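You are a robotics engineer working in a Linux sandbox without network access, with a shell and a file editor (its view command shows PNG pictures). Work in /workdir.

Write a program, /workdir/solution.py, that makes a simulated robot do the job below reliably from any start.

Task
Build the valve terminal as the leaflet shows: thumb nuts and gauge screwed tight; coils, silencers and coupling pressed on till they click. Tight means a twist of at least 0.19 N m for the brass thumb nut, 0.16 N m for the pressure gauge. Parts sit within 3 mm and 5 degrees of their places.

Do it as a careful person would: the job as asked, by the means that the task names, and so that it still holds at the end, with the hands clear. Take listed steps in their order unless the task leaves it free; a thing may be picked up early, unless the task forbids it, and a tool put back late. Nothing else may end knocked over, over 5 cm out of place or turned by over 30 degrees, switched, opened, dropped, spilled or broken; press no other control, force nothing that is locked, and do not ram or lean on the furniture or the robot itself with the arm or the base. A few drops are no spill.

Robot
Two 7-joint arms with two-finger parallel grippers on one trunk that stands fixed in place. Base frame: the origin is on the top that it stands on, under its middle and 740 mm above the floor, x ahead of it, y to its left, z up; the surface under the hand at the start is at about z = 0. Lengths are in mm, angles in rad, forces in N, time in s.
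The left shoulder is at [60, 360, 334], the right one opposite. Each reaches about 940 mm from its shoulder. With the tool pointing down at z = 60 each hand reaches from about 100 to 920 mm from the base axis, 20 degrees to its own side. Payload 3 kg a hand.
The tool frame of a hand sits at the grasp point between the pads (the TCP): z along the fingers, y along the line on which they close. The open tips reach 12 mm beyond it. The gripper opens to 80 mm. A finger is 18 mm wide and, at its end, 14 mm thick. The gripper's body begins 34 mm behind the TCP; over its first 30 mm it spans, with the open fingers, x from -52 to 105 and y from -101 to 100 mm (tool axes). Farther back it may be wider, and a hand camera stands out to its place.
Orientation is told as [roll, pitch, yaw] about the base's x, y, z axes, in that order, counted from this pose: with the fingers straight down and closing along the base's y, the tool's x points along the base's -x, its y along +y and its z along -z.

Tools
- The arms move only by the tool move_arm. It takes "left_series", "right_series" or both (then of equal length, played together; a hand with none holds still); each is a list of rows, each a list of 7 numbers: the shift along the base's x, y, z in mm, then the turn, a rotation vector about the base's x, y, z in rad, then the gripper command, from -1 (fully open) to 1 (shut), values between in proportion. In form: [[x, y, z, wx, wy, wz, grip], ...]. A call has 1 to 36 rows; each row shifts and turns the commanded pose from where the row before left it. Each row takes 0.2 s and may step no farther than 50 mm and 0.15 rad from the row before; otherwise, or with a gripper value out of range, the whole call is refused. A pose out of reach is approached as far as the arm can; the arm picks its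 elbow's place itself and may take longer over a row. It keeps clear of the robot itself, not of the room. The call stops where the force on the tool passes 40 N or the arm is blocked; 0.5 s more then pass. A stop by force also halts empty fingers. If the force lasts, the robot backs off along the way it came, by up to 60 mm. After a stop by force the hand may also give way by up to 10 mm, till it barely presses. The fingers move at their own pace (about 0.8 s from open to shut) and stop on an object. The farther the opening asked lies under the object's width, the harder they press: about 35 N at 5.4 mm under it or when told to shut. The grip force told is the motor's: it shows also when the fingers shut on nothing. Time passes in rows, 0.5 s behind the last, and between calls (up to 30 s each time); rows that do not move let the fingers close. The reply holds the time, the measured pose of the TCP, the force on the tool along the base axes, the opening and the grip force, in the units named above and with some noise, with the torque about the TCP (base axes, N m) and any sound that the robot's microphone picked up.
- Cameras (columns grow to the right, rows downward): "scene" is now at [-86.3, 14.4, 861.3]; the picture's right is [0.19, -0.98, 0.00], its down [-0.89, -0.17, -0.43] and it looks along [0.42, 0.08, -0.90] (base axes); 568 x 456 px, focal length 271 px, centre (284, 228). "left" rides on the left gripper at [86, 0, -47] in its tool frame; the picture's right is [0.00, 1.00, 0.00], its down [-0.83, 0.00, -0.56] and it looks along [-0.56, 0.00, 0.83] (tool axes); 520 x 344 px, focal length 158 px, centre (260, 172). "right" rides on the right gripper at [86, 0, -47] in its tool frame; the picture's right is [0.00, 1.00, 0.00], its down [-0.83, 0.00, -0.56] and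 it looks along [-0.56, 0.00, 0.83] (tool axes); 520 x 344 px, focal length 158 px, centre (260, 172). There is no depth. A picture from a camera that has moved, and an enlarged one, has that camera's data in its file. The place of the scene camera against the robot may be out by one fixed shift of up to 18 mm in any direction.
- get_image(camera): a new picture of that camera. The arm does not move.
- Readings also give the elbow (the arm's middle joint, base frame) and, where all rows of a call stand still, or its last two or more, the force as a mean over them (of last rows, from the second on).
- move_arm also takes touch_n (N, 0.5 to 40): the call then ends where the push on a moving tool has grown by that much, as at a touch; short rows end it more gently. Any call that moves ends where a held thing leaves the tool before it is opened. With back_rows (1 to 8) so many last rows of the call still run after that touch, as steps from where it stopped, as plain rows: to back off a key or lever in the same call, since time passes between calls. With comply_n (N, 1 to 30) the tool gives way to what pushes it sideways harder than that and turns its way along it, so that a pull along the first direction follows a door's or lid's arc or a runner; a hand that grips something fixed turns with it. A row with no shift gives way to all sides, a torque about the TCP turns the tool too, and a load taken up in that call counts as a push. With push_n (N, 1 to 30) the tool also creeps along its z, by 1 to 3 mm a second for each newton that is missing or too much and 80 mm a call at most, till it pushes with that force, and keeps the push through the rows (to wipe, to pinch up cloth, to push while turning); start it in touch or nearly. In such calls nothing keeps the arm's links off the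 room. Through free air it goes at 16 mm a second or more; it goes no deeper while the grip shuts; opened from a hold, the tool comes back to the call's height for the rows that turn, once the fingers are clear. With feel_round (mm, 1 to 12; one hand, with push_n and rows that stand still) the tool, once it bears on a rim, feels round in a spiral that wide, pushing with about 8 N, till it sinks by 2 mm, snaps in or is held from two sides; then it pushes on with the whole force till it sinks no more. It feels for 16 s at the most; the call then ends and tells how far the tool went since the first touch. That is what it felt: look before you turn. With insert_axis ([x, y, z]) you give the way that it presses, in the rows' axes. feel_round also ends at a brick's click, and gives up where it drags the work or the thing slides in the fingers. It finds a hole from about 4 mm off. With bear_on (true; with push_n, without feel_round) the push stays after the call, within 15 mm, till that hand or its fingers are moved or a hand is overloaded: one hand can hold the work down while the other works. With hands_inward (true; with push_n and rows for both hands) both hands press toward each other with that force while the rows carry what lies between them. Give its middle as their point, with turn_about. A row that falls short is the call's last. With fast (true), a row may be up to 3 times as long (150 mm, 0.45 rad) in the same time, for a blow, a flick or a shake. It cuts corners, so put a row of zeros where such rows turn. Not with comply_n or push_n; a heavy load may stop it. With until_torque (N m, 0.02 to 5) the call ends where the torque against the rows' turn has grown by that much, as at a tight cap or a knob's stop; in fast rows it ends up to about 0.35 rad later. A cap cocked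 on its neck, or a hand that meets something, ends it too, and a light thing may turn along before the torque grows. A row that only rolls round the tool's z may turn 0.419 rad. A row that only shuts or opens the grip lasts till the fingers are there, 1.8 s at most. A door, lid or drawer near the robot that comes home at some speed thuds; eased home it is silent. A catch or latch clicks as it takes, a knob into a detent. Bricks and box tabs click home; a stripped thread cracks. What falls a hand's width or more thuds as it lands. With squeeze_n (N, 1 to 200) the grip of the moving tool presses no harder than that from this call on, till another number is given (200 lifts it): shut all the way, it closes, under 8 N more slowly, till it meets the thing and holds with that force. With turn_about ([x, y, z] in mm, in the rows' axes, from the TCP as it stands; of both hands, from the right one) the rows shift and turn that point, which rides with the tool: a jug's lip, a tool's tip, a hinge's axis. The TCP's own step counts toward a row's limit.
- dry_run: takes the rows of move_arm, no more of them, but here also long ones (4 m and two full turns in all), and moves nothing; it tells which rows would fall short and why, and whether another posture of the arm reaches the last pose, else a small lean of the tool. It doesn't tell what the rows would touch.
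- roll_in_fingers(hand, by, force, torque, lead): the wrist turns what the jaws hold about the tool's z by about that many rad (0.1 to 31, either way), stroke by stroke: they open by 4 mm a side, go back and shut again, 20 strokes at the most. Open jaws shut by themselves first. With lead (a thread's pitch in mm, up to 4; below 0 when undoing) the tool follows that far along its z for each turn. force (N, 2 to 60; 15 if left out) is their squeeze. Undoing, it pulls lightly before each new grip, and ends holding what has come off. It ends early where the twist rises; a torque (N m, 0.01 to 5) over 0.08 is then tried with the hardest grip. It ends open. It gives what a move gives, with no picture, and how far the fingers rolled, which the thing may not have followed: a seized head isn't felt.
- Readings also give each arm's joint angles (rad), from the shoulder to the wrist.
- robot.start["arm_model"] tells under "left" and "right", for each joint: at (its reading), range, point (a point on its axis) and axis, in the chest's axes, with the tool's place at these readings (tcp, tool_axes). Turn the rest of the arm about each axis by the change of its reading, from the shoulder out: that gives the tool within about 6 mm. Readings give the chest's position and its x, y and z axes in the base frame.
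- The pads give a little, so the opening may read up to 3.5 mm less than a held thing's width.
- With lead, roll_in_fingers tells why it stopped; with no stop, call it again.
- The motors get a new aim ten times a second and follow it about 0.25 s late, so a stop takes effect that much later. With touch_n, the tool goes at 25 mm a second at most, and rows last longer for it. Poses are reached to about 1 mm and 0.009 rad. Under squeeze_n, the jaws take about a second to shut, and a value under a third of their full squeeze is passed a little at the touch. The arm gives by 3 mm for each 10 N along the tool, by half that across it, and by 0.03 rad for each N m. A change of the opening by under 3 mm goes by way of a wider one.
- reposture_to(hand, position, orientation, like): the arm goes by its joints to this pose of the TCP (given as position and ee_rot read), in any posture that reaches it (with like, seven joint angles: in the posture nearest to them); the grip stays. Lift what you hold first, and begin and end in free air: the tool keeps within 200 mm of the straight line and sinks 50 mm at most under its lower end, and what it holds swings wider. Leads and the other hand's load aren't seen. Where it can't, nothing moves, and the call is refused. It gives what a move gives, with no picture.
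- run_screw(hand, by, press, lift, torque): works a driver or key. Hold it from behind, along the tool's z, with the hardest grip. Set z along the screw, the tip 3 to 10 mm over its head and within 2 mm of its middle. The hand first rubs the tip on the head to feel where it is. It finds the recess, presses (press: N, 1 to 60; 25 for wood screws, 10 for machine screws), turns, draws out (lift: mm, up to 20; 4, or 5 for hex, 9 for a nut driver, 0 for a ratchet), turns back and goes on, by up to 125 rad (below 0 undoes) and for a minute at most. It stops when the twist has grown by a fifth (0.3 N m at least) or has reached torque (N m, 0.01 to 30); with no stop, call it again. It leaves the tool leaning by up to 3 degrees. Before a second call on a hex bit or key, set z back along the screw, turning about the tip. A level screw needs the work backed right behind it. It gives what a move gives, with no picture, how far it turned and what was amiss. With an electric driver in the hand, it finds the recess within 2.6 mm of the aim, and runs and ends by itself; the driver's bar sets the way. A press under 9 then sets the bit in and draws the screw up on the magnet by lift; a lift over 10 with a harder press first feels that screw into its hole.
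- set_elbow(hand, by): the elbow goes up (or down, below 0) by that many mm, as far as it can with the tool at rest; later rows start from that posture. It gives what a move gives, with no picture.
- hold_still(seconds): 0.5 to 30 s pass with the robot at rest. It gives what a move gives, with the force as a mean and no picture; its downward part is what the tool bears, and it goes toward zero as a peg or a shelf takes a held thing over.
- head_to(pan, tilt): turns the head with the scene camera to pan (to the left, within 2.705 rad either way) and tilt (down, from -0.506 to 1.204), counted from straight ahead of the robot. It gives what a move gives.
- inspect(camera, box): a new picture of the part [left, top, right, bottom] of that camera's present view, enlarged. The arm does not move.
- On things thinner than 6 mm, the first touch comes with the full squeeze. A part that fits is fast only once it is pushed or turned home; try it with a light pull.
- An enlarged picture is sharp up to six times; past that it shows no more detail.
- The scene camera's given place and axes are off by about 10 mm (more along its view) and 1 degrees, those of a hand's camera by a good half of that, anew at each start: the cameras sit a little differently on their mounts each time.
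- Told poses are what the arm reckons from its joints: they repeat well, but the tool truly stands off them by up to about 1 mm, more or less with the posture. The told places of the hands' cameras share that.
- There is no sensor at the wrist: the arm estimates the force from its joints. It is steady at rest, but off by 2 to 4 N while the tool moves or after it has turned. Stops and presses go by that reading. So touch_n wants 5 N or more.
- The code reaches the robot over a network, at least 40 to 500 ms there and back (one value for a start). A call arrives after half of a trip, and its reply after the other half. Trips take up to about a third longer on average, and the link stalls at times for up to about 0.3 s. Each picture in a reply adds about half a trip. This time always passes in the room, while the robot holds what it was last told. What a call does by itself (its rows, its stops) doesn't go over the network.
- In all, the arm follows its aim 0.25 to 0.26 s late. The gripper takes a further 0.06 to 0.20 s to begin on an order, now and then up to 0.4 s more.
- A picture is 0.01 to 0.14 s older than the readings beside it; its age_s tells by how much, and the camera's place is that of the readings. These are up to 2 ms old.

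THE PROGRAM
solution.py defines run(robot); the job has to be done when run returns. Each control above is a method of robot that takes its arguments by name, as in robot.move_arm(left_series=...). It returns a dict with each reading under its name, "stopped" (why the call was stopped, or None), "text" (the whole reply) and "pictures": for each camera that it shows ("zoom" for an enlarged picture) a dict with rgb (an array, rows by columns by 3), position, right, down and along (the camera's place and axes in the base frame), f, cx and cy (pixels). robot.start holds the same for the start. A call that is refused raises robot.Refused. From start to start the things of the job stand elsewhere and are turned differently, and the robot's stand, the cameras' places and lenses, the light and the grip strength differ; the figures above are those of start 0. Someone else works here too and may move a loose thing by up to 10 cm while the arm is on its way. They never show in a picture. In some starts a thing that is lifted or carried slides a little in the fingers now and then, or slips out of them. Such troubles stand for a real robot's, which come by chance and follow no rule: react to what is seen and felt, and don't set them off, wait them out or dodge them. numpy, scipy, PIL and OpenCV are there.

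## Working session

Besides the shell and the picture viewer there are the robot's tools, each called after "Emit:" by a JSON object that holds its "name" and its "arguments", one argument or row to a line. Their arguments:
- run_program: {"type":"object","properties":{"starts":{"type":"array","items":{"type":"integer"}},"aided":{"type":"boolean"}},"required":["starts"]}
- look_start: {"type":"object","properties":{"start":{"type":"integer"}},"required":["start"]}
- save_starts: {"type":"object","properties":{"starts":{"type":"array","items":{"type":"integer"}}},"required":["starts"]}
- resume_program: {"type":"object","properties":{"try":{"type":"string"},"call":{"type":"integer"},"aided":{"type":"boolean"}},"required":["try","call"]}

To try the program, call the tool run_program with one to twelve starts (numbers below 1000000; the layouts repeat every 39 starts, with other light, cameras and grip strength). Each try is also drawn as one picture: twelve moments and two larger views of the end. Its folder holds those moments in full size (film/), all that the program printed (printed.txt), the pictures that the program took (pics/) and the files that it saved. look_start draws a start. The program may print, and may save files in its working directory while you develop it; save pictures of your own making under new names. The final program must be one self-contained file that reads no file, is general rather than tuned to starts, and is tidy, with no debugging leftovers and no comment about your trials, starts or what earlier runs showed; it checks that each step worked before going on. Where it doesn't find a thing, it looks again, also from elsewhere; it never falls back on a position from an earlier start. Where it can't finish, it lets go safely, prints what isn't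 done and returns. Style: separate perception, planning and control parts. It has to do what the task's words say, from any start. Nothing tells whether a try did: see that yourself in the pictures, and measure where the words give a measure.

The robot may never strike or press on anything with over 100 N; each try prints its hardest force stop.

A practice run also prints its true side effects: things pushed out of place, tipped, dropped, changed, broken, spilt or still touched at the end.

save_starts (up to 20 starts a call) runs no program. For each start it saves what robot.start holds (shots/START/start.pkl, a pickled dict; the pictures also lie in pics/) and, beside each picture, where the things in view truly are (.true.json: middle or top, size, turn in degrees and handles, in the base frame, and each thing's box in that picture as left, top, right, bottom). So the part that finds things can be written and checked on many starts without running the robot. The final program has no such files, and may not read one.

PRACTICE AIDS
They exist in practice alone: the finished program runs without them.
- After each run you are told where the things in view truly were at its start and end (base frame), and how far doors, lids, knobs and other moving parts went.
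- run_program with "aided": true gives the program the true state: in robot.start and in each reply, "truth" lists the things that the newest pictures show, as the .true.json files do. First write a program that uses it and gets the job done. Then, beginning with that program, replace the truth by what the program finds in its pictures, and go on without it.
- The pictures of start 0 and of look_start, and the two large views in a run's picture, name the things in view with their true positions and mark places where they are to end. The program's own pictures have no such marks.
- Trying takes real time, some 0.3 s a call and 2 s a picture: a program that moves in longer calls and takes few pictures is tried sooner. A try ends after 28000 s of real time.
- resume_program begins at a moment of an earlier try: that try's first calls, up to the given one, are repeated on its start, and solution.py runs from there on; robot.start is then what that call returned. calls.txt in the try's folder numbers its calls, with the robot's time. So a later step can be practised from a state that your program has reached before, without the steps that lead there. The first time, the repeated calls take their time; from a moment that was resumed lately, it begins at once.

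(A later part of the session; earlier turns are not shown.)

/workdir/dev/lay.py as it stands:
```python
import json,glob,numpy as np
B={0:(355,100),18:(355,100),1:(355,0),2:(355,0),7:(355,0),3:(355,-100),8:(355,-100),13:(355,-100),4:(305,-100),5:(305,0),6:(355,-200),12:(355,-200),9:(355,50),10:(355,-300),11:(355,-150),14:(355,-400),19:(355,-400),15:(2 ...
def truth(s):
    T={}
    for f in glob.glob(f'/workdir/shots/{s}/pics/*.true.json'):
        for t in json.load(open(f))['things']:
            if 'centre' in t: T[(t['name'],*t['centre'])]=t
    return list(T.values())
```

```bash
cd /workdir && sed -n 293,404p src/d_planning.py
```

```text
def routes(arm, joints, start, goal, then, room, opening, load):
    """Free ways to the goal that the arm can follow from its posture, each with the way on through what comes then."""
    shortest, tolerable = wrapped(heading_of(goal) - heading_of(start)), arm.strain(goal) + 2
    for turn in (shortest, shortest - np.copysign(2 * PI, shortest)):
        ways = (route(arm, start, goal, turn, bulge, rise, turning)
                for rise in (0, 130) for bulge in (0, -70, 70, -150, 150) for turning in TURNINGS)
        for tools in itertools.islice((way for way in ways if room.is_free(way[:-1], opening, load)), 4):
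            traced = arm.trace(joints, tools, load, then)
            if traced and awkwardness(traced.postures[len(tools) - 1]) < tolerable and room.is_free(
                    [leaned for tool, leaned in zip(tools[:-1], traced.tools) if leaned is not tool], opening, load, 4):
                yield traced.tools[:len(tools)], traced.tools[len(tools):]


def joint_route(arm, start, end, room, opening, load):
    """Postures through which the joints can go evenly from one posture to another. None if no free way is found.

    Branches are grown at random from both ends until two of them can be joined.
    """
    ends = [arm.chain(joints)[0] for joints in (start, end)]
    floor = min(70, *(lowest(tool, load) - 1 for tool in ends))
    margin = np.clip(min(room.clearance(tool, opening, load) for tool in ends) - 2, 0, 12)
    reach, tall = max(560, *(arm.polar(tool)[0] + 30 for tool in ends)), room.near(arm.shoulder, 1000, 100)

    def is_free(joints):
        tool, (_, _, shoulder, elbow, wrist, _, _), _ = arm.chain(joints)
        if lowest(tool, load) < floor or arm.polar(tool)[0] > reach or tool[2, 3] > 650 or min(elbow[2], wrist[2]) < 150:
            return False
        solids, frame = rod(shoulder, elbow, 70)
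        return (gaps(solids, carried(inv(frame) @ tool, extent(load))).min() > 0
                and (arm.clears_robot(joints) or norm(joints - start) < 0.15)
                and room.near(tool[:3, 3], 330, floor - 15).clearance(tool, opening, load) > margin
                and tall.gap(*rod(elbow, wrist, 70)) > 0)

    def steps(a, b, size):
        return list(np.linspace(a, b, int(np.abs(b - a).max() / size) + 2)[1:])

    def joined(a, b):
        postures = steps(a, b, 0.06 if floor == 70 else 0.015)
        return all(map(is_free, postures[::-5] + postures))

    def nearest(tree, joints):
        return min(tree, key=lambda branch: norm(branch[-1] - joints))

    trees = [[start]], [[end]]
    for attempt in range(400):
        target = RANDOM.uniform(JOINT_LOW + 0.15, JOINT_HIGH - 0.15) if attempt else start
        branch = nearest(trees[attempt % 2], target)
        tip = branch[-1] + unit(target - branch[-1]) * RANDOM.uniform(0.2, 1)
        if joined(branch[-1], tip):
            trees[attempt % 2].append(branch + [tip])
            first, second = (nearest(tree, tip) for tree in trees)
            if joined(first[-1], second[-1]):
                way, rest = [start], first[1:] + second[::-1]
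                while rest:
                    skip = next(k for k in reversed(range(len(rest))) if k == 0 or joined(way[-1], rest[k]))
                    way, rest = way + steps(way[-1], rest[skip], 1.0), rest[skip + 1:]
                return way[1:]
    return None


def drawn_in(arm, tool, radius):
    """The tool shifted toward the arm's column till it is within a radius of it."""
    present, azimuth = arm.polar(tool)
    return moved(tool, min(radius - present, 0) * level(azimuth))


# A way to hold a thing: the tool's pose, the width between the pads, the thing in the tool's frame, and its cost.
Grasp = namedtuple("Grasp", "tool width load cost")
# A pose of the tool at which it takes or leaves a thing, the opening of the fingers there, and the cost of both.
Visit = namedtuple("Visit", "cost tool opening")


def as_held(thing, tool):
    """The thing in the tool's frame. A round thing's own turn tells nothing, so its y is laid along the tool's."""
    frame = inv(tool) @ thing.pose
    if thing.kind.period == 0:
        frame = frame @ spin(bearing(frame[1, :2]) - PI / 2)
    return Thing(thing.kind, frame, thing.match)


def squared(load):
    """The load as the closing pads leave it: midway between them, and square to them."""
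    across = max((sign * load.pose[:3, axis] for axis in (0, 1) for sign in (-1, 1)), key=lambda way: way[1])
    frame = moved(load.pose, turn=np.cross(across, (0, 1, 0)), about=(0, 0, 0))
    return Thing(load.kind, moved(frame, (0, -frame[1, 3], 0)), load.match)


def skew(load):
    """The angle by which the tool leans against the axis of its load."""
    return angle_between(load.pose[:3, 2], (0, 0, -1))


def grasps(thing, leans):
    """Ways to take a thing with the tool leaning by the given angles. The pads close level, or nearly so."""
    part, upright = thing.kind, thing.tilt() < 0.3
    if part.period:
        ways = [(bearing(thing.pose[:3, axis]), width) for axis, width in part.widths.items()
                if abs(thing.pose[2, axis]) < 0.5]
    else:
        bearings = np.arange(12) * PI / 12 if abs(thing.pose[2, 2]) > 0.99 else [bearing(thing.pose[:3, 2]) + PI / 2]
        ways = [(way, part.widths[1]) for way in bearings]
    core = carried(thing.pose, (0, 0, np.mean(part.zone)))
    floor = max(thing.points()[:, 2].min(), 0)
    top = carried(thing.pose, [(0, 0, z) for z in part.zone])[:, 2].max() + (8 if part.period and not upright else 0)
    rolls = (0,) if upright or part.period else (0, 0.2, -0.2)
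    for (way, width), side, lean, roll in itertools.product(ways, (-1, 1), leans, rolls):
        tool = moved(tool_pose(core, way + side * PI / 2, lean), turn=roll * thing.pose[:3, 2])
        cost = 30 * abs(lean) / np.ptp(part.zone) + 20 * abs(roll)
        if upright and lean == 0:
            tools = [moved(tool, carried(thing.pose, (0, 0, hold)) - core) @ pose((along, 0, 0))
```

```bash
cd /workdir && cat src/e_control.py && cat src/b_things.py
```

```text
# ======================================================================================================================
# Control
# ======================================================================================================================

class Mishap(Exception):
    """Something did not go as it was meant to."""


class OutOfReach(Mishap):
    """An arm cannot get to a pose, though it touches nothing."""


class Camera:
    """One of the robot's cameras. Its correction leads from the pose that it tells to its true one."""

    def __init__(self, robot, name):
        picture = robot.start["pictures"][name]
        self.robot, self.name, self.correction = robot, name, np.eye(4)
        self.focal, self.centre = picture["f"], np.array([picture["cx"], picture["cy"]])
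        self.size = np.array(np.shape(picture["rgb"])[1::-1])

    def views(self, told, points, zoom, screens):
        """Pictures, enlarged about so many times or more, that together show the points."""
        local = carried(inv(told @ self.correction), points)
        pixels = np.clip(self.centre + self.focal * local[:, :2] / np.maximum(local[:, 2:], 1), 0, self.size)
        low, span = pixels.min(0), np.ptp(pixels, axis=0)
        counts = np.maximum(np.ceil(span * zoom / self.size), 1).astype(int)
        half = self.size * np.clip(np.max((span / counts + 4) / self.size), 1 / 6, 1) / 2
        views = []
        for index in np.ndindex(*counts):
            middle = np.clip(low + (np.array(index) + 0.5) * span / counts, half, self.size - half)
            reply = self.robot.inspect(camera=self.name, box=[round(x) for x in (*(middle - half), *(middle + half))])
            views.append(View(reply["pictures"]["zoom"], self.correction, screens))
        return views


class Arm:
    """One arm with its gripper and its camera."""

    NOTCH = np.array([1, 1, 1, 0.0087, 0.0087, 0.0087])  # the finest shifts and turns that the arm makes

    def __init__(self, robot, side):
        self.robot, self.side, self.links, self.camera = robot, side, Kinematics(side), Camera(robot, side)
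        self.read(robot.start)
        self.mount = inv(self.tool) @ camera_pose(robot.start["pictures"][side])
        self.aim, self.asked, self.grasp = self.tool, 80.0, None

    @property
    def load(self):
        return self.grasp.load if self.grasp else None

    def read(self, reply):
        turn = Rotation.from_euler("xyz", reply[self.side + "_ee_rot"]).as_rotvec()
        self.tool = pose(reply[self.side + "_position"], turn) @ tool_pose((0, 0, 0), 0)
        self.joints, self.opening = np.array(reply[self.side + "_joint angles"]), reply[self.side + "_opening"]
        return reply

    def look(self, points, zoom=1.0):
        screens = [(fingers(self.opening) + HAND_BODY[:1], self.tool)]
        return self.camera.views(self.tool @ self.mount, points, zoom, screens)

    def rows(self, tools, openings=()):
        """The rows that lead through the poses, rounded as the robot does, but so that the errors don't add up."""
        totals = np.cumsum([np.concatenate(difference(a, b)) for a, b in zip([self.aim, *tools], tools)], 0)
        steps = np.diff(np.c_[totals[:, :3].round(1), totals[:, 3:].round(3)], axis=0, prepend=0)
        return np.c_[steps, 1 - np.r_[openings, [self.asked] * (len(tools) - len(openings))] / 40].tolist()

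    def play(self, tools, openings=(), **options):
        """One call of move_arm. Its rows count from the aim, the pose that was last commanded."""
        reply = self.read(self.robot.move_arm(**{self.side + "_series": self.rows(tools, openings)}, **options))
        self.aim = self.tool if reply["stopped"] or "push_n" in options else tools[-1]
        return reply

    def follow(self, tools, **options):
        """Goes through closely spaced poses in free air, where the tool stays within a notch of its aim."""
        while tools:
            tools = [each for a, b in zip([self.aim, *tools], tools) for each in between(a, b, 49, 0.147)]
            chunk, tools = tools[:36], tools[36:]
            reply = self.play(chunk, **options)
            shift, turn = difference(self.tool, chunk[-1])
            self.check(reply["stopped"])
            self.aim = moved(self.tool, *np.clip([*shift, *turn], -self.NOTCH, self.NOTCH).reshape(2, 3))
            if norm(shift) > 12 or norm(turn) > 0.06:
                raise OutOfReach(f"the {self.side} arm fell short of {chunk[-1][:3, 3].round()}")

    def check(self, stopped):
        if stopped:
            raise Mishap(f"the {self.side} arm was stopped: {stopped}")

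    def move(self, *goals):
        """Goes straight through poses in free air, leaning the tool where the arm needs that."""
        tools = through(self.aim, goals, 30)
        traced = self.links.trace(self.joints, tools, self.load)
        self.follow(traced.tools if traced else tools)

    def settle(self, goal, point=(0, 0, 0)):
        """Goes to a pose slowly, and then notch by notch till a point in the tool's frame is as near as can be.

        It stops at a touch. That also clears the reading of the force of the error that it gathers on long ways.
        """
        self.follow(between(self.aim, goal, 4), touch_n=8)
        for _ in range(3):
            miss = np.r_[carried(goal, point) - carried(self.tool, point), difference(self.tool, goal)[1]] / self.NOTCH
            steps = np.where(np.abs(miss) > 0.64, np.round(miss) + 0.15 * np.sign(miss), 0) * self.NOTCH
            if not steps.any():
                break
            self.follow([moved(self.tool, steps[:3], steps[3:])], touch_n=8)

    def rise(self, height=CLEAR_HEIGHT):
        """Goes straight up, gently at first, till it clears a height or as far as it can."""
        goal = lifted(self.aim, self.load, height)
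        way = goal[2, 3] - self.aim[2, 3]
        if way > 8:
            with contextlib.suppress(OutOfReach):
                self.move(*(raised(self.aim, step) for step in (4, 15) if step < way), goal)

    def grip(self, opening):
        """Opens or shuts the fingers. A stop by force halts them, so they are told again after one."""
        self.asked = min(opening, 80.0)
        for _ in range(3):
            if not self.play([self.aim])["stopped"]:
                break

    def holds(self):
        return self.grasp is not None and -3.5 < self.opening - self.grasp.width < 2.5

    def take(self, grasp):
        self.grip(0)
        self.grasp = grasp
        if not self.holds():
            raise Mishap(f"the fingers closed to {self.opening} mm instead of {grasp.width} mm")

    def release(self, opening):
        self.grasp = None
        self.grip(opening)

    def press(self, force, seconds, **options):
        """Presses straight down with a force, creeping on till it meets something. Tells whether it clicked."""
        text = self.play([self.aim] * min(int(seconds / 0.2) + 1, 36), push_n=force, insert_axis=[0, 0, -1], **options)["text"]
        return any(line.startswith("heard") and ("snap" in line or "click" in line) for line in text.splitlines())

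    def rolled(self, angle, sink=0.0, pace=0.41):
        count = int(abs(angle) / pace) + 1
        return [moved(self.aim, (0, 0, -sink * k / count), (0, 0, angle * k / count)) for k in range(1, count + 1)]

    def screw(self, angle, torque, pace=0.41):
        """Turns what the fingers hold down its thread. Gives how far it turned, and whether the torque stopped it."""
        before = heading_of(self.tool)
        stopped = self.play(self.rolled(-angle, angle / (2 * PI) * THREAD_PITCH, pace), until_torque=torque)["stopped"]
        if stopped and "torque" not in stopped:
            self.check(stopped)
        return angle / 2 + wrapped(before - heading_of(self.tool) - angle / 2), bool(stopped)

    def regrip(self, goal, opening):
        """Opens the fingers, turns the tool back to a pose against the way of screwing, and shuts them again."""
        tools = [self.aim, *self.rolled(wrapped(heading_of(goal) - heading_of(self.aim) - 2) + 2), goal]
        self.check(self.play([*tools, goal], [opening] * len(tools))["stopped"])

    def reaches(self, tools):
        samples = [tools[k] for k in np.unique(np.linspace(0, len(tools) - 1, 36).round().astype(int))]
        try:
            return "every row is in reach" in self.robot.dry_run(**{self.side + "_series": self.rows(samples)})["text"]
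        except self.robot.Refused:
            return False

    def swing(self, goal, room, then):
        """Goes to a pose by rows, if there is a free way from the present posture. Tells whether it did."""
        ways = routes(self.links, self.joints, self.tool, goal, then, room, max(self.opening, self.asked), self.load)
        for tools, onward in itertools.islice(ways, 3):
            if self.reaches(tools + onward):
                with contextlib.suppress(OutOfReach):
                    self.follow(tools)
                    return True
                break
        return False

    def hop(self, start, end, splits=3):
        """Goes by the joints from one posture to a near one, in ever shorter hops where the robot finds no way."""
        tool = self.links.chain(end)[0] @ tool_pose((0, 0, 0), 0)
        angles = Rotation.from_matrix(tool[:3, :3]).as_euler("xyz")
        try:
            reply = self.read(self.robot.reposture_to(hand=self.side, position=tool[:3, 3].tolist(),
                                                      orientation=angles.tolist(), like=end.tolist()))
        except self.robot.Refused:
            middle = (start + end) / 2
            return splits > 0 and self.hop(start, middle, splits - 1) and self.hop(middle, end, splits - 1)
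        self.aim = self.tool
        self.check(reply["stopped"])
        return True

    def reposture(self, joints, room):
        """Goes to a posture by the joints, if there is a free way. Tells whether it did."""
        for _ in range(2):
            way = joint_route(self.links, self.joints, joints, room, self.opening, self.load)
            if not way:
                break
            if all(map(self.hop, [self.joints, *way], way)):
                return True
        return False

    def gets_to(self, goal, room, then=()):
        """Tries to go to a pose in free air, in a posture from which it gets on through the poses that come then."""
        self.rise()
        nearby = abs(self.links.polar(goal)[1] - self.links.polar(self.tool)[1]) < 1.6
        if nearby and lowest(self.tool, self.load) > CLEAR_HEIGHT - 12 and self.swing(goal, room, then):
            return True
        return any(self.reposture(joints, room) and self.swing(goal, room, then)
                   for joints in itertools.islice(self.links.arrivals(self.joints, goal, then, self.load), 4))

    def travel(self, goal, room, then):
        if not self.gets_to(goal, room, then):
            raise OutOfReach(f"the {self.side} arm finds no way to {goal[:3, 3].round()}")

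    def park(self, room):
        self.rise()
        if not self.reposture(PARKED, room):
            self.travel(self.links.chain(PARKED)[0], room, ())
# ======================================================================================================================
# The things of the job
# ======================================================================================================================

class Kind:
    """A sort of thing. Its origin is the middle of its underside, and its length lies along x.

    period: the least turn about z after which it looks the same; 0 if it is round.
    rests:  the ways in which it can lie on a level surface, as rotation vectors; the first is the usual one.
    """

    def __init__(self, name, solids, period, rests=((0, 0, 0),), spacing=5.0):
        self.name, self.solids, self.period = name, solids, period
        self.colours = np.array([solid.colour for solid in solids] + [ANY])
        self.points = np.vstack([surface(solid, spacing) for solid in solids if solid.half.min() > 0.1])
        low, high = self.points.min(0), self.points.max(0)
        self.middle, self.size = (low + high) / 2, high - low
        self.corners = self.middle + CORNERS * self.size / 2
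        turns = [pose(turn=turn) for turn in rests]
        self.rests = [raised(turn, -carried(turn, self.points)[:, 2].min()) for turn in turns]


class Part(Kind):
    """A sort of part, and how it is handled.

    widths:   its width between the pads, for each of its axes along which they may close.
    zone:     the stretch of its height on which the pads hold.
    holds:    places of the grasp point (off its middle, over its underside) in a grasp from above, the best first.
    entry:    how far above its seat it meets the pins, studs or port that it goes on.
    clicks:   whether it is pressed on till it clicks.
    thread:   how far it is screwed down; 0 if it has no thread.
    """

    def __init__(self, name, solids, period, rests, widths, zone, holds, entry, clicks=False, thread=0):
        super().__init__(name, solids, period, ((0, 0, 0), *rests))
        self.widths, self.zone, self.holds = widths, zone, holds
        self.entry, self.clicks, self.thread = entry, clicks, thread


class Thing:
    """A thing of some kind at some pose; match tells how well it agreed with a picture, from 0 to 1."""

    def __init__(self, kind, frame, match=1.0):
        self.kind, self.pose, self.match = kind, frame, match
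        self.middle = carried(frame, kind.middle)

    def points(self):
        return carried(self.pose, self.kind.points)

    def tilt(self):
        return angle_between(self.pose[:3, 2], (0, 0, 1))

    def settled(self):
        """The thing as it comes to rest on the table."""
        excess = min((self.tilt() - Thing(self.kind, rest).tilt() for rest in self.kind.rests), key=abs)
        frame = moved(self.pose, turn=excess * unit(np.cross(self.pose[:3, 2], (0, 0, 1))), about=self.middle)
        return Thing(self.kind, raised(frame, -carried(frame, self.kind.points)[:, 2].min()))


def distance(points, things):
    """The least distance between some points and some things."""
    return min((gaps(thing.kind.solids, carried(inv(thing.pose), np.atleast_2d(points))).min() for thing in things),
               default=np.inf)


LYING, ON_LEFT, ON_RIGHT, UPSIDE_DOWN = (0, PI / 2, 0), (PI / 2, 0, 0), (-PI / 2, 0, 0), (0, PI, 0)

PLATE = Part("seal plate",
             [box((-28, 28), (-12, 12), (0, 4), GREEN)]
             + [disc(radius, 4, ANY, (x, 0)) for x, radius in ((-17, 4), (-8, 2.5), (0, 2.5), (8, 2.5), (17, 4))],
             PI, (), widths={0: 56, 1: 24}, zone=(0, 4), holds=((0, 9.5), (0, 13.2)), entry=12)
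VALVE = Part("solenoid valve",
             [box((-28, 28), (-12, 12), (0, 28)), box((-28.03, -27.97), (-9, 9), (5, 23), DARK)]
             + [box((-23, 23), (y - 0.03, y + 0.03), (6.7, 22.5), BLUE) for y in (-12, 12)]
             + [box((-14, 14), (y - 0.06, y + 0.06), (9.6, 19.5), ANY) for y in (-12, 12)]
             + bevelled(4.3, (28, 51), YELLOW, 1.3, (14, 0)),
             2 * PI, (ON_LEFT, ON_RIGHT), widths={0: 56, 1: 24}, zone=(0, 28), holds=((0, 22), (0, 30)), entry=8)
BLOCK = Part("blanking block",
             [box((-28, 28), (-12, 12), (0, 28), RED)] + [disc(4, 0, ANY, (x, 0)) for x in (-17, 17)],
             PI, (ON_LEFT, UPSIDE_DOWN), widths={0: 56, 1: 24}, zone=(0, 28), holds=((0, 22), (0, 30)), entry=8)
BAR = Part("clamp bar",
           [box((-120, 120), (-8, 8), (0, 8), BLUE)] + [disc(4, 8, ANY, (x, 0)) for x in (-108, 108)],
           PI, (), widths={1: 16}, zone=(0, 8), holds=[(x, 13.5) for x in (28, 60, -28, 95, -60, -95)], entry=20)
NUT = Part("thumb nut",
           [cylinder(7, (0, 5), YELLOW), *bevelled(12.35, (5, 15), YELLOW, 0.6), disc(3.2, 15, ANY), disc(3.2, 0, ANY)],
           0, (UPSIDE_DOWN, LYING), widths={1: 24.5}, zone=(5, 15), holds=((0, 15.5),), entry=12, thread=6)
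COIL = Part("valve coil",
            bevelled(12.3, (0, 22), DARK, 0.8) + bevelled(8, (22, 26.3), YELLOW, 0.7),
            0, (LYING, UPSIDE_DOWN), widths={1: 24.6}, zone=(0, 22), holds=((0, 18), (0, 23)), entry=23, clicks=True)
GAUGE = Part("pressure gauge",
             [cylinder(4.7, (0, 18), YELLOW), *bevelled(18, (18, 33), DARK, 1), disc(16, 33, PALE)],
             0, ((0, 0.93, 0), LYING, UPSIDE_DOWN), widths={1: 36}, zone=(18, 33), holds=((0, 36),), entry=6, thread=2)
COUPLING = Part("hose coupling",
                [cylinder(4.7, (0, 12)), cylinder(8.5, (12, 28), DARK), cylinder(7, (28, 31.5), BLUE),
                 cylinder(8.5, (31.5, 34), BLUE), disc(4, 34, ANY)],
                0, (LYING, UPSIDE_DOWN), widths={1: 17}, zone=(12, 34), holds=((0, 28), (0, 33)), entry=12, clicks=True)
SILENCER = Part("silencer",
                [cylinder(4.7, (0, 12), DARK), cylinder(9, (12, 17), DARK), *bevelled(8, (17, 45), PALE, 1)],
                0, (LYING,), widths={1: 16}, zone=(21, 45), holds=((0, 41),), entry=12, clicks=True)
PARTS = (PLATE, VALVE, BLOCK, BAR, NUT, COIL, GAUGE, COUPLING, SILENCER)

WORK_AREA = box((-400, 380), (-560, 555), (0, 60))  # in the manifold's frame
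STATIONS, STUDS, PORTS, MANIFOLD_TOP, RAIL_TOP = (66, 22, -22, -66), (108, -108), (90, 30, -30, -90), 28, 10
MANIFOLD = Kind("manifold",
                [box((-92, 36), (-124, 124), (0, 28))]
                + [box((x - 9, x + 9), (-140, 140), (0, 5)) for x in (-78, 20)]
                + [cylinder(3, (28, 40), at=(x, y)) for x in (-17, 17) for y in STATIONS]
                + [cylinder(3, (28, 80), at=(-16, y)) for y in STUDS]
                + [disc(3, 28, DARK, (x, y)) for x in (-8, 0, 8) for y in STATIONS]
                + [disc(6, 28, ANY, (-68, y)) for y in PORTS], 2 * PI, spacing=7)

# Things that are not part of the terminal: they are told from the parts and kept clear of.
HOLDER = Kind("holder", [box((-100, 100), (-18, 18), (0, 15), DARK)], PI, spacing=7)
CAP = Kind("cylinder cap", [cylinder(20, (0, 14), BLUE), disc(5, 14, ANY)], 0)
RAIL = Kind("rail under a plate", [box((-14, 14), (-38, 38), (0, RAIL_TOP))], PI)
SURROUNDINGS = Kind("wall and boards of the neighbouring benches",
                    [box((420, 421), (-900, 900), (0, 600)), box((170, 420), (545, 1100), (0, 275)),
                     box((170, 420), (-1200, -650), (0, 275))], 2 * PI, spacing=20)
UNSEEN = Kind("whatever may stand on the benches", [box((250, 900), (-1200, 1200), (0, 280))], 2 * PI, spacing=20)
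CLUTTER = Kind("unknown thing", [cylinder(9, (0, 25), ANY)], 0)
LEAFLET = Kind("leaflet",
               [box((0, 297), (-212, 212), (-25, 0), ANY), box((50, 59.5), (-154.5, -51.5), (-0.03, 0.03), BLUE)]
               + [box(xs, ys, (-0.03, 0.03), RED) for xs, ys in (((59.5, 78.5), (-121.5, -108.5)),
                                                                 ((66, 73), (79, 89)), ((51, 60), (83, 95)))]
               + [disc(6.7, 0, YELLOW, (54.5, y)) for y in (-45, -161)]
               + [disc(4.6, 0, YELLOW, at) for at in ((60, 55), (81.5, 141), (70.5, -68), (70.5, -91), (70.5, -138.5))],
               2 * PI, ((0, -1.082, 0),), spacing=14)

# The leaflet's steps in their order: each part and its seat in the manifold's frame.
Step = namedtuple("Step", "part seat")
STEPS = ([Step(PLATE, pose((0, y, 28))) for y in STATIONS]
         + [Step(part, pose((0, y, 32))) for part, y in zip((VALVE, VALVE, BLOCK, VALVE), STATIONS)]
         + [Step(BAR, pose((-16, 0, 60), (0, 0, PI / 2)))]
         + [Step(NUT, pose((-16, y, 68))) for y in STUDS]
         + [Step(COIL, pose((14, STATIONS[k], 60))) for k in (0, 1, 3)]
         + [Step(GAUGE, pose((-68, PORTS[2], 22))), Step(COUPLING, pose((-68, PORTS[1], 16)))]
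         + [Step(SILENCER, pose((-68, PORTS[k], 16))) for k in (0, 3)])
TIGHT = {NUT: 0.19, GAUGE: 0.16}
THREAD_PITCH = 1.0

# The gripper in its tool frame.
TIP = 12.0
HAND_BODY = [box((-23, 23), (-101, 101), (-100, -34)), box((-52, 0), (-16, 16), (-100, -45)),
             box((0, 105), (-17, 17), (-90, -62)), box((68, 98), (-17, 17), (-70, -43)),
             cylinder(48, (-260, -100))]
HAND_POINTS = np.vstack([surface(solid, 25) for solid in HAND_BODY])


def fingers(opening):
    inner = opening / 2
    return [box((-width, width), (side * inner, side * (inner + thickness)), zs)
            for side in (-1, 1) for width, thickness, zs in ((9, 14, (-8, TIP)), (10, 20, (-20, -8)),
                                                             (11, 27, (-36, -20)))]


def finger_corners(opening):
    return np.vstack([solid.middle + CORNERS * solid.half for solid in fingers(opening)])


OPEN_FINGERS = finger_corners(80)
```

```bash
cd /workdir && ls shots | tr '\n' ' '; ls shots/0 shots/0/pics; cat dev/g.py; cat dev/t46.py; cat dev/k.py; ls runs | tr '\n' ' '
```

```text
0 1 10 11 12 13 14 15 16 17 18 19 2 3 4 5 6 7 8 9 shots/0:
pics
start.pkl

shots/0/pics:
000_left.json
000_left.png
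000_left.true.json
000_right.json
000_right.png
000_right.true.json
000_scene.json
000_scene.png
000_scene.true.json
import sys,glob,time
_s=''.join(open(f).read().rstrip('\n')+'\n\n\n' for f in sorted(glob.glob('/workdir/src/[a-f]_*.py')))+open('/workdir/dev/foot.py').read()
open('/tmp/g_src.py','w').write(_s)
exec(compile(_s,'/tmp/g_src.py','exec'))
def state(run,n):
    j=Job.__new__(Job); j.__dict__.update(_restore(f'/workdir/runs/{run}/state_{n}.pkl',None)); return j
def dump(run,n,name): return _restore(f'/workdir/runs/{run}/d_{n}_{name}.pkl',None)
__all__=[k for k in dict(globals()) if not k.startswith('__')]
from g import *
import time
for run,n in (('022_start54',290),):
    J=state(run,n); P=J.planner; P.reach={}
    step=J.agenda[0][1]
    for k in range(6):
        t=time.time(); p=P.plan(step,[t for t in J.bench.loose if t.kind is step.part],'left')
        if not p: break
        K=P.arms[p.side]; print([q.round(1) for q in itertools.islice(K.arrivals(PARKED,lifted(p.pick.tool),[p.pick.tool],None),2)])
        P.setbacks+=[(p.side,p.pick.tool)]*4
"""kinematic dry test: python k.py layouts..."""
import sys,glob,time,pickle,collections
_s=''.join(open(f).read().rstrip('\n')+'\n\n\n' for f in sorted(glob.glob('/workdir/src/[a-f]_*.py')))
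open('/tmp/k_src.py','w').write(_s); exec(compile(_s,'/tmp/k_src.py','exec'))
import lay
def _t(T): return f'[{T[0,3]:.0f},{T[1,3]:.0f},{T[2,3]:.0f} h{np.degrees(wrapped(heading_of(T))):.0f} l{-np.degrees(np.arctan2(T[2,0],-T[2,2])):.0f}]'
class Fake:
    class Refused(Exception): pass
    def __init__(s,n):
        s.start=pickle.load(open(f'/workdir/shots/{n}/start.pkl','rb')); s.K={h:Kinematics(h) for h in SIDES}
        s.q={h:np.array(s.start[h+'_joint angles']) for h in SIDES}; s.o={h:80. for h in SIDES}; s.t=0; s.c=collections.Counter()
        s.T={h:pose(s.start[h+'_position'],Rotation.from_euler('xyz',s.start[h+'_ee_rot']).as_rotvec())@tool_pose((0,0,0),0) for h in SIDES}; s.w=0
    def reply(s,text=''):
        r={'stopped':None,'text':text}
        for h in SIDES:
            T=s.T[h]; r.update({h+'_position':T[:3,3].tolist(),h+'_ee_rot':Rotation.from_matrix((T@tool_pose((0,0,0),0))[:3,:3]).as_euler('xyz'),h+'_joint angles':s.q[h],h+'_opening':s.o[h]})
        return r
    def go(s,h,rows):
        q,T=s.q[h],s.T[h]
        for r in rows:
            for G in between(T,moved(T,r[:3],r[3:6])):
                n=s.K[h].solve(q,G)
                if n is None: return q,T,False
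                q,T=n,G
        return q,T,True
    def move_arm(s,**k):
        h='left' if 'left_series' in k else 'right'; rows=k[h+'_series']
        assert len(rows)<=36 and max(norm(r[:3]) for r in rows)<=50
        s.q[h],s.T[h],ok=s.go(h,rows); s.o[h]=(1-rows[-1][6])*40 or s.w; s.t+=.2*len(rows)+.7
        return s.reply()
    def dry_run(s,**k):
        h='left' if 'left_series' in k else 'right'
        return s.reply('every row is in reach' if s.go(h,k[h+'_series'])[2] else 'no')
    def reposture_to(s,hand,position,orientation,like):
        G=pose(position,Rotation.from_euler('xyz',orientation).as_rotvec())@tool_pose((0,0,0),0)
        q=np.array(like); a,b=s.T[hand][:3,3],G[:3,3]; sw=np.array([s.K[hand].chain(x)[0][:3,3] for x in np.linspace(s.q[hand],q,12)])
        d=unit(b-a); off=sw-a; off=off-np.clip(off@d,0,norm(b-a))[:,None]*d
        if norm(off,axis=1).max()>200 or sw[:,2].min()<min(a[2],b[2])-50: s.c['refused']+=1; raise s.Refused()
        s.q[hand],s.T[hand]=q,G; s.t+=2.5; s.c['rep']+=1
        return s.reply()
def test(n,V=False):
    R=Fake(n); j=Job(R); M=pose((*lay.B[n],0)); t0=time.process_time()
    for arm in j.arms.values():
        arm.rise(308); arm.move(drawn_in(arm.links,arm.aim,420)); arm.park(Room([Thing(UNSEEN, pose())]))
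    room=Room([Thing(SURROUNDINGS,M),usual_leaflet(M)]); cal={}
    for arm in sorted(j.arms.values(),key=lambda a:a.links.polar(M)[0]):
        cal[arm.side]=sum(arm.gets_to(t,room) for t in calibration_poses(arm.links,M)); arm.park(room)
    j.bench=b=Bench({h:M for h in cal if cal[h]>=3}); j.planner=Planner(b); b.fix(usual_leaflet(M)); b.seen[:]=True
    for t in lay.truth(n):
        k=next((p for p in PARTS if p.name.split()[-1]==t['name'].split()[-1]),None)
        if k and not any(norm(o.middle[:2]-t['centre'][:2])<8 for o in b.loose):
            P=pose((*t['centre'][:2],10*(k is PLATE)),(0,0,np.radians(t['yaw']+90)))
            if t['tilt']>30: P=P@k.rests[1]
            b.loose.append(Thing(k,P))
    import os
    if os.path.exists(f'/tmp/bench_{n}.pkl'):
        class U(pickle.Unpickler):
            def persistent_load(s,n): return globals()[n]
        o=U(open(f'/tmp/bench_{n}.pkl','rb')).load(); b.loose,b.keep_out,b.fixed[1]=[t for t in o.loose if t.match>.62],o.keep_out,o.fixed[1]
    Arm.look=lambda *a,**k:[]
    def stock(s,v,p,close=False):
        f=[t for t in s.loose if norm(t.middle[:2]-p.mean(0)[:2])<100]
        for t in f: t.match=1
        return f
    Bench.take_stock=stock
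    G=globals(); G['fit_pose']=lambda v,t,*a,**k:Thing(t.kind,t.pose); G['fit_load']=lambda v,t,l:l; G['fit_seated']=lambda v,t,o:t
    def take(s,g): R.w=g.width; s.grip(0); s.grasp=g
    Arm.take=take
    Job.insert=lambda s,step:s.arm.follow([raised(s.arm.aim,step.part.thread-step.part.entry-5)])
    Job.run_down=lambda s,step,st,gap:(s.arm.screw(st.angle,1),s.arm.regrip(st.tool,st.opening)); Job.tighten=lambda *a:True
    Job.search=lambda s:iter([0])
    def sd(s,f=Job.set_down):
        R.c['setdown']+=1; f(s); t=b.loose[-1]; r=min(t.kind.rests,key=lambda r:norm(r[2,:3]-t.pose[2,:3]))
        A=t.pose@inv(r); b.loose[-1]=Thing(t.kind,pose((*A[:2,3],0),(0,0,bearing(A[:3,0])))@r)
    j.set_down=lambda:sd(j)
    worst=(0,'')
    for work,step in j.agenda:
        if work==PUT_ON and not any(t.kind is step.part for t in b.loose): b.seated.append(Thing(step.part,M@step.seat)); continue
        R.w=step.part.widths[1]; j.planner.detours=[]; t=time.process_time(); side=j.arm and j.arm.side
        try: j.persist(j.put_on,step) if work==PUT_ON else j.persist(j.screw,step,True)
        except LookupError as e:
            print('   FAIL',work,step.part.name,e,[t.middle.round() for t in b.loose if t.kind is step.part]); b.seated.append(Thing(step.part,M@step.seat))
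            if j.arm: j.arm.grasp=None
        worst=max(worst,(round(time.process_time()-t,1),step.part.name)); R.c['swap']+=side!=j.arm.side
        if V: print(work,step.part.name,j.arm.side,_t(j.arm.tool),j.arm.joints.round(1),f'{time.process_time()-t:.1f}')
    j.persist(j.withdraw)
    print(n,lay.B[n],cal,f't{R.t:.0f} cpu{time.process_time()-t0:.0f}',worst,dict(R.c),flush=True)
if __name__=='__main__':
    for n in sys.argv[1:]:
        if n!='v': test(int(n),'v' in sys.argv)
002_start1 003_start0 004_start0 005_start1 005_start11 005_start8 006_start3 007_start3 008_start3 009_start0 010_start0 010_start14 010_start3 010_start9 011_start14 012_start0 012_start3 013_start3 014_start3 015_start3 016_start3 017_start3 018_start0 018_start14 018_start15 018_start3 018_start6 018_start9 019_start39 019_start40 019_start41 019_start43 019_start44 019_start45 019_start46 019_start47 019_start48 019_start49 019_start50 019_start51 020_start43 021_start43 022_start43 022_start44 022_start48 022_start49 022_start53 022_start54 023_start48 024_start53 025_start39 025_start45 025_start47 025_start50 025_start55 025_start56 025_start58 025_start82 025_start83 025_start88 025_start92 025_start93 
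```

```bash
cd /workdir && cat src/a_geometry.py | sed -n 1,177p; cat dev/foot.py
```

```text
"""Builds the valve terminal as its leaflet shows.

The file goes from geometry and the models of the things, through perception, planning and control, to the job.
Lengths are in mm and angles in rad. A pose is a 4 x 4 matrix, in the robot's base frame unless told otherwise.
"""
import contextlib
import itertools
from collections import namedtuple

import cv2
import numpy as np
from numpy.linalg import inv, norm
from scipy.optimize import least_squares
from scipy.spatial import KDTree
from scipy.spatial.transform import Rotation

# ======================================================================================================================
# Geometry
# ======================================================================================================================

PI = np.pi
CORNERS = np.array(list(itertools.product((-1.0, 1.0), repeat=3)))
PALE, DARK, YELLOW, GREEN, RED, BLUE, ANY = range(7)

# A box, or a cylinder along z, given by its middle and half sizes.
Solid = namedtuple("Solid", "round middle half colour")


def box(xs, ys, zs, colour=PALE):
    spans = np.array([xs, ys, zs], float)
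    return Solid(False, spans.mean(1), np.ptp(spans, axis=1) / 2, colour)


def cylinder(radius, zs, colour=PALE, at=(0, 0)):
    return Solid(True, np.array([*at, np.mean(zs)]), np.array([radius, radius, np.ptp(zs) / 2]), colour)


def bevelled(radius, zs, colour, bevel, at=(0, 0)):
    """The two solids of a cylinder whose upper rim is bevelled."""
    return [cylinder(radius, (zs[0], zs[1] - bevel), colour, at), cylinder(radius - bevel, zs, colour, at)]


def disc(radius, z, colour, at=(0, 0)):
    return cylinder(radius, (z - 0.03, z + 0.03), colour, at)


def pose(position=(0, 0, 0), turn=(0, 0, 0)):
    matrix = np.eye(4)
    matrix[:3, :3] = cv2.Rodrigues(np.array(turn, float))[0]
    matrix[:3, 3] = position
    return matrix


def spin(angle):
    return pose(turn=(0, 0, angle))


def moved(frame, shift=(0, 0, 0), turn=(0, 0, 0), about=None):
    """The frame turned about a point (by default its own origin) and shifted, both in the outer axes."""
    about = frame[:3, 3] if about is None else np.asarray(about, float)
    return pose(about + shift, turn) @ pose(-about) @ frame


def raised(frame, height):
    return moved(frame, (0, 0, height))


def carried(frame, points):
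    return np.asarray(points, float) @ frame[:3, :3].T + frame[:3, 3]


def difference(start, end):
    """The shift and the rotation vector that lead from one pose to another."""
    return end[:3, 3] - start[:3, 3], Rotation.from_matrix(end[:3, :3] @ start[:3, :3].T).as_rotvec()


def between(start, end, step=45.0, swing=0.14):
    """Evenly spaced poses from start (left out) to end."""
    shift, turn = difference(start, end)
    count = int(np.ceil(max(norm(shift) / step, norm(turn) / swing, 1e-6)))
    return [moved(start, shift * k / count, turn * k / count) for k in range(1, count + 1)]


def wrapped(angle):
    return (angle + PI) % (2 * PI) - PI


def bearing(vector):
    return np.arctan2(vector[1], vector[0])


def level(angle):
    return np.array([np.cos(angle), np.sin(angle), 0.0])


def unit(vectors):
    return vectors / np.maximum(norm(vectors, axis=-1, keepdims=True), 1e-9)


def angle_between(a, b):
    return np.arccos(np.clip(np.dot(a, b), -1, 1))


def ramp(values, low, high):
    return np.clip((values - low) / (high - low), 0, 1)


def cast(solids, eye, targets):
    """Casts rays from the eye through the targets: how far each gets (1 = its target) and which solid it meets."""
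    rays = np.ascontiguousarray((targets - eye).T) + 1e-9
    inverse, flat = 1 / rays, rays[0] ** 2 + rays[1] ** 2
    reach, met = np.full(len(targets), np.inf), np.full(len(targets), -1)
    for index, solid in enumerate(solids):
        offset = solid.middle - eye
        middles = offset[:, None] * inverse
        halves = solid.half[:, None] * np.abs(inverse)
        if solid.round:
            middles[:2] = (offset[0] * rays[0] + offset[1] * rays[1]) / flat
            room = middles[0] ** 2 - (offset[:2] @ offset[:2] - solid.half[0] ** 2) / flat
            halves[:2] = np.sign(room) * np.sqrt(np.abs(room))
        enter = (middles - halves).max(0)
        hit = (enter < (middles + halves).min(0)) & (enter < reach) & (enter > 0)
        reach[hit], met[hit] = enter[hit], index
    return reach, met


def gaps(solids, points):
    """The distance of each point from the nearest of the solids; below zero inside of one."""
    points = np.ascontiguousarray(points.T)
    least = np.full(points.shape[1], np.inf)
    for solid in solids:
        offset = np.abs(points - solid.middle[:, None])
        if solid.round:
            offset = np.stack([np.hypot(offset[0], offset[1]), offset[2]])
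        offset -= solid.half[-len(offset):, None]
        least = np.minimum(least, norm(np.maximum(offset, 0), axis=0) + np.minimum(offset.max(0), 0))
    return least


def surface(solid, spacing):
    """Points spread over the surface of a solid."""
    axes = [np.linspace(-1, 1, 2 * int(np.ceil(half / spacing)) + 1) for half in solid.half]
    points = np.stack(np.meshgrid(*axes), -1).reshape(-1, 3)
    points = points[np.abs(points).max(1) == 1]
    if solid.round:
        points[:, :2] = unit(points[:, :2]) * np.abs(points[:, :2]).max(1, keepdims=True)
    return solid.middle + points * solid.half


def outline(solid, eye):
    """Points along the edges and the contour of a solid as the eye sees it, and the way that the lines run there."""
    points, ways = [], []

    def line(start, axis):
        count = int(min(solid.half[axis], 24))
        way = np.tile(np.eye(3)[axis], (count, 1))
        points.append(start + way * solid.half[axis] * np.linspace(-1, 1, count + 2)[1:-1, None])
        ways.append(way)

    sides = [(-half, half) if half > 0.1 else (0,) for half in solid.half]
    if solid.round:
        radius, toward = solid.half[0], eye - solid.middle
        angles = np.linspace(0, 2 * PI, int(max(14, PI * radius)), endpoint=False)
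        ring = np.stack([np.cos(angles), np.sin(angles), 0 * angles], 1)
        for z in sides[2]:
            points.append(radius * ring + (0, 0, z))
            ways.append(np.cross((0, 0, 1), ring))
        if norm(toward[:2]) > radius:
            for sign in (-1, 1):
                line(radius * level(bearing(toward) + sign * np.arccos(radius / norm(toward[:2]))), 2)
    else:
        for axis in range(3):
            for start in itertools.product(*[(0,) if k == axis else sides[k] for k in range(3)]):
                line(np.array(start), axis)
    return solid.middle + np.vstack(points), np.vstack(ways)



# ---- dev footer ----
import sys as _sys, time as _time, pickle as _pickle, traceback as _tb, os as _os
np.set_printoptions(precision=3, suppress=True, linewidth=200)
def _d(t):
    if t is None: return 'None'
    return f'{t.kind.name.split()[-1]}({t.pose[0,3]:.1f},{t.pose[1,3]:.1f},{t.pose[2,3]:.1f} y{np.degrees(bearing(t.pose[:3,0])):.1f} t{np.degrees(t.tilt()):.1f} m{t.match:.2f})'
def _t(T):
    return 'None' if T is None else f'[{T[0,3]:.1f},{T[1,3]:.1f},{T[2,3]:.1f} h{np.degrees(wrapped(heading_of(T))):.0f} l{-np.degrees(np.arctan2(T[2,0],-T[2,2])):.0f}]'
class _Proxy:
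    def __init__(s, r, n=0): s._r, s.n, s.start, s.Refused, s.t, s.truth = r, n, r.start, r.Refused, 0, None
    limit, h = 1e9, 'right'
    def __getattr__(s, name):
        if name.startswith('_'): raise AttributeError(name)
        f = getattr(s._r, name)
        def g(**k):
            s.n += 1
            opts = {a: (len(b) if a.endswith('series') else np.round(b, 2).tolist() if isinstance(b, (list, float)) else b) for a, b in k.items() if a != 'insert_axis'}
            try: r = f(**k)
            except s.Refused as e:
                print(f'  #{s.n} {name} {opts} REFUSED {e}', flush=True); s.n -= 1; raise
            s.t = r.get('time_s', s.t)
            if s.t > s.limit: raise SystemError('dev limit')
            if r.get('truth'): s.truth = r['truth']
            h = s.h = k.get('hand') or ('left' if 'left_series' in k else 'right' if 'right_series' in k else s.h)
            if name == 'dry_run': print(f'  #{s.n} dry', 'ok' if 'every row' in r['text'] else r['text'][:330].replace('\n', ' '), flush=True)
            elif h + '_position' in r and name != 'head_to':
                extra = [l for l in r['text'].split('\n') if not l.startswith(('left_', 'right_', 'chest', 'head pan', 'time_s', 'left joints', 'right joints', 'stops so'))]
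                print(f'  #{s.n} t{s.t:.0f}', '' if name == 'move_arm' else name, str(opts).replace("'", '').replace('_series', ''), r[h + '_position'], r[h + '_ee_rot'], 'F', r[h + '_force'], 'T', r[h + '_wrist_torque'][2], 'o', r[h + '_opening'], 'q', np.round(r[h + '_joint angles'], 1).tolist() if name != 'move_arm' or len(k[h + '_series']) > 8 else '', *extra, flush=True)
            else: print(f'  #{s.n} {name}', *opts.values(), flush=True)
            return r
        return g
def _wrap(owner, name, show):
    f = owner[name] if isinstance(owner, dict) else getattr(owner, name)
    def g(*a, **k):
        t = _time.process_time(); r = f(*a, **k); t = _time.process_time() - t
        if not (name in ('plan', 'drag') and not a[-2 if name == 'plan' else -1]): print(f'{name}:', show(r, *a), f'cpu{t:.1f}' if t > .5 else '', flush=True); return r
    owner.__setitem__(name, g) if isinstance(owner, dict) else setattr(owner, name, g)
_wrap(Bench, 'take_stock', lambda r, *a: _dump('stock', *a) + ' '.join(_d(t) for t in r))
_wrap(Planner, 'plan', lambda r, s, step, things, *a: f'{step.part.name} of {len(things)}: ' + (f'{r.side} cost {r.cost:.1f} {_d(r.thing)} {_t(r.pick.tool)} w{r.grasp.width} o{r.pick.opening} c{r.pick.cost:.1f}' if r else 'None'))
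def _true(kind, p):
    T = [t for t in (_R[0].truth or []) if 'centre' in t and kind.name.split()[-1] in t['name']]
    if not T: return ''
    t = min(T, key=lambda t: norm(np.array(t['centre']) - p))
    return f"TRUE-est {np.round(np.array(t['centre']) - p, 1)} y{t['yaw']} t{t['tilt']}"
_wrap(globals(), 'fit_load', lambda r, v, t, l: _dump('load', v, t, l) + f'{_d(l)} -> {_d(r)} ' + _true(l.kind, carried(t, r.middle)))
_wrap(globals(), 'calibrate', lambda r, v, *a: f'{np.r_[difference(np.eye(4), r[0])]} {r[1][:2,3]} {bearing(r[1][:3,0]):.4f} agree {r[2]:.2f}/{len(v)}')
_wrap(globals(), 'find_manifold', lambda r, *a: _d(r))
_wrap(globals(), 'find_leaflet', lambda r, *a: _d(r))
_wrap(globals(), 'fit_seated', lambda r, v, t, o: _dump('seated', v, t, o) + f'{_d(t)} -> {_d(r)} ' + _true(t.kind, t.middle))
_wrap(Planner, 'drag', lambda r, *a: f'{r.side} {_t(r.pick.tool)} {r.drag}' if r else 'None')
_wrap(Planner, 'stroke', lambda r, *a: f'{r.side} {_t(r.tool)} o{r.opening} a{r.angle:.1f} c{r.cost:.1f}' if r else 'None')
_fit = fit_pose
def fit_pose(*a, **k):
    r = _fit(*a, **k); who = _sys._getframe(1).f_code.co_name
    if who not in ('best_fit', '<listcomp>', 'fit_load', 'fit_seated'): print(f'fit[{who}]: {_d(a[1])} -> {_d(r)}', _dump(who, a, k, r), _true(r.kind, r.middle), flush=True)
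    return r
class _Pickler(_pickle.Pickler):
    def persistent_id(s, o):
        if isinstance(o, _Proxy): return 'robot'
        if isinstance(o, (Kind, type)):
            for n, v in globals().items():
                if v is o: return n
    def reducer_override(s, o):
        return (View, o._args) if isinstance(o, View) else NotImplemented
_vi = View.__init__
def _v(s, *a): _vi(s, *a); s._args = a
View.__init__ = _v
_R, LIMIT = [None], 520
def _dump(name, *a):
    if not _R[0]: return ''
    with open(f'd_{_R[0].n}_{name}.pkl', 'wb') as f: _Pickler(f).dump(a)
    return ''
def _restore(path, robot):
    class U(_pickle.Unpickler):
        def persistent_load(s, n): return robot if n == 'robot' else globals()[n]
    return U(open(path, 'rb')).load()
_persist = Job.persist
def _p(s, action, *a):
    if not s.bench or action.__name__ == '<lambda>': return _persist(s, action, *a)
    print(f'== {action.__name__} {len(s.bench.seated)} {a[0].part.name if a and isinstance(a[0], Step) else ""} call {s.robot.n} t{s.robot.t:.0f}', flush=True)
    with open(f'state_{s.robot.n}.pkl', 'wb') as f: _Pickler(f).dump(s.__dict__)
    s.robot.limit = s.robot.t + LIMIT if s.robot.t else 1e9
    return _persist(s, action, *a)
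Job.persist = _p
_run = run
def run(robot):
    out = _sys.stdout; _sys.stdout = open('out.txt', 'w'); t = _time.time()
    robot = _R[0] = _Proxy(robot, RESUME[1] if RESUME else 0); robot.t = robot.start.get('time_s', 0)
    if RESUME:
        def init(s, r):
            s.__dict__.update(_restore(f'/workdir/runs/{RESUME[0]}/state_{RESUME[1]}.pkl', r))
        Job.__init__, Job.prepare = init, lambda s: True
    try: (globals().get('experiment') or _run)(robot)
    except Exception: print(_tb.format_exc()); print(_tb.format_exc()[-600:], file=out)
    print(f'END t{robot.t:.0f} real {_time.time() - t:.0f} cpu {_time.process_time():.0f}', flush=True)
    _sys.stdout = out
```

```bash
cd /workdir/dev && export OMP_NUM_THREADS=1 OPENBLAS_NUM_THREADS=1 && cat lay.py | head -30 && python - <<'E'
import lay,numpy as np
for n in range(20):
    out=[];seen=[]
    for t in lay.truth(n):
        if 'centre' not in t: continue
        c=np.array(t['centre'])
        if any(np.linalg.norm(c-s)<5 for s in seen): continue
        seen.append(c)
        d=min(np.linalg.norm(c[:2]-(60,360)),np.linalg.norm(c[:2]-(60,-360)))
        if d<230 or np.linalg.norm(c[:2])<230: out.append(f"{t['name'].split()[-1]}({c[0]:.0f},{c[1]:.0f} y{t['yaw']} r{d:.0f} m{np.linalg.norm(c[:2]):.0f})")
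    print(n,lay.B[n],len(seen),' '.join(out))
E
```

```text
import json,glob,numpy as np
B={0:(355,100),18:(355,100),1:(355,0),2:(355,0),7:(355,0),3:(355,-100),8:(355,-100),13:(355,-100),4:(305,-100),5:(305,0),6:(355,-200),12:(355,-200),9:(355,50),10:(355,-300),11:(355,-150),14:(355,-400),19:(355,-400),15:(255,-150),16:(305,-50),17:(355,-50)}
def truth(s):
    T={}
    for f in glob.glob(f'/workdir/shots/{s}/pics/*.true.json'):
        for t in json.load(open(f))['things']:
            if 'centre' in t: T[(t['name'],*t['centre'])]=t
    return list(T.values())
0 (355, 100) 16 plate(280,303 y-83.0 r227 m413) valve(216,9 y-21.0 r384 m216) plate(274,363 y-96.0 r214 m455) plate(277,408 y-88.0 r222 m493) coil(190,92 y84.0 r298 m211) gauge(150,-127 y122.0 r250 m197) silencer(95,-226 y143.0 r138 m245)
1 (355, 0) 16 plate(277,309 y-87.0 r223 m415) plate(280,366 y-90.0 r220 m461) nut(160,-222 y-6.0 r170 m274)
2 (355, 0) 16 plate(276,317 y-91.0 r220 m420) plate(275,360 y-87.0 r215 m453) bar(174,-146 y-100.0 r242 m227) coil(217,206 y83.0 r220 m299)
3 (355, -100) 16 valve(249,331 y75.0 r191 m414) valve(189,201 y71.0 r205 m276) coil(180,-35 y-132.0 r346 m183) gauge(170,-98 y105.0 r284 m196)
4 (305, -100) 16 plate(225,215 y-88.0 r220 m311) plate(230,266 y-90.0 r194 m352) nut(42,-241 y-73.0 r120 m245) coil(114,62 y-169.0 r303 m130) silencer(274,-338 y-46.0 r215 m435)
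5 (305, 0) 16 plate(232,245 y-97.0 r207 m337) plate(230,322 y-90.0 r174 m396) plate(230,366 y-90.0 r170 m432) nut(175,-377 y-77.0 r116 m416) coil(129,199 y-79.0 r175 m237)
6 (355, -200) 16 valve(100,-46 y53.0 r317 m110) block(141,230 y52.0 r153 m270) nut(216,-238 y-97.0 r198 m321)
7 (355, 0) 16 valve(103,39 y-34.0 r324 m110) plate(280,310 y-90.0 r226 m418) block(86,168 y-167.0 r194 m189) plate(278,359 y-88.0 r218 m454) coil(160,-25 y85.0 r350 m162)
8 (355, -100) 16 nut(215,-361 y36.0 r155 m420) coil(226,9 y-19.0 r388 m226) silencer(143,-92 y35.0 r281 m170)
9 (355, 50) 16 valve(182,68 y161.0 r316 m194) plate(280,310 y-75.0 r226 m418) plate(280,360 y-90.0 r220 m456) block(204,302 y36.0 r155 m364) plate(280,416 y-90.0 r227 m501) valve(194,186 y-99.0 r220 m269) nut(169,-271 y-135.0 r141 m319) gauge(123,-67 y-16.0 r300 m140)
10 (355, -300) 16 valve(89,-128 y-142.0 r234 m156) valve(206,0 y-29.0 r388 m206) coil(175,61 y73.0 r320 m185) silencer(183,-275 y-123.0 r150 m330)
11 (355, -150) 16 valve(167,104 y46.0 r277 m197) nut(243,-260 y-54.0 r209 m356)
12 (355, -200) 16 block(101,192 y93.0 r173 m217) coil(121,5 y-91.0 r360 m121)
13 (355, -100) 16 block(118,182 y-19.0 r187 m217) nut(97,-246 y-161.0 r120 m264) coil(142,-19 y-161.0 r351 m143) coil(88,102 y81.0 r260 m135) coil(98,46 y-118.0 r316 m108)
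14 (355, -400) 16 valve(135,-106 y73.0 r265 m172) block(119,-182 y-175.0 r188 m217) nut(208,-448 y-44.0 r172 m494) coil(211,-247 y-83.0 r189 m325)
15 (255, -150) 16 plate(179,42 y-104.0 r340 m184) plate(178,102 y-81.0 r284 m205) plate(188,171 y-88.0 r228 m254) block(37,189 y38.0 r173 m193) plate(180,216 y-90.0 r187 m281) nut(141,-135 y-156.0 r239 m195) nut(233,-330 y135.0 r176 m404)
16 (305, -50) 16 plate(229,212 y-82.0 r225 m312) valve(100,-4 y-79.0 r358 m100) plate(232,271 y-94.0 r194 m357) block(-6,157 y-65.0 r213 m157) plate(223,315 y-94.0 r169 m386) nut(78,-207 y84.0 r154 m221) coil(42,215 y13.0 r146 m219) coil(117,75 y-153.0 r291 m139)
17 (355, -50) 16 valve(200,-39 y-18.0 r350 m204) block(191,351 y170.0 r131 m400) plate(280,316 y-90.0 r224 m422) nut(145,-153 y-167.0 r224 m211) coil(156,143 y-61.0 r237 m212)
18 (355, 100) 16 plate(280,294 y-85.0 r230 m406) plate(279,351 y-88.0 r219 m448) coil(214,212 y-32.0 r214 m301) gauge(169,133 y-141.0 r252 m215)
19 (355, -400) 16 valve(52,-151 y153.0 r209 m160) nut(219,-424 y130.0 r171 m477) silencer(251,-316 y163.0 r196 m404)
```

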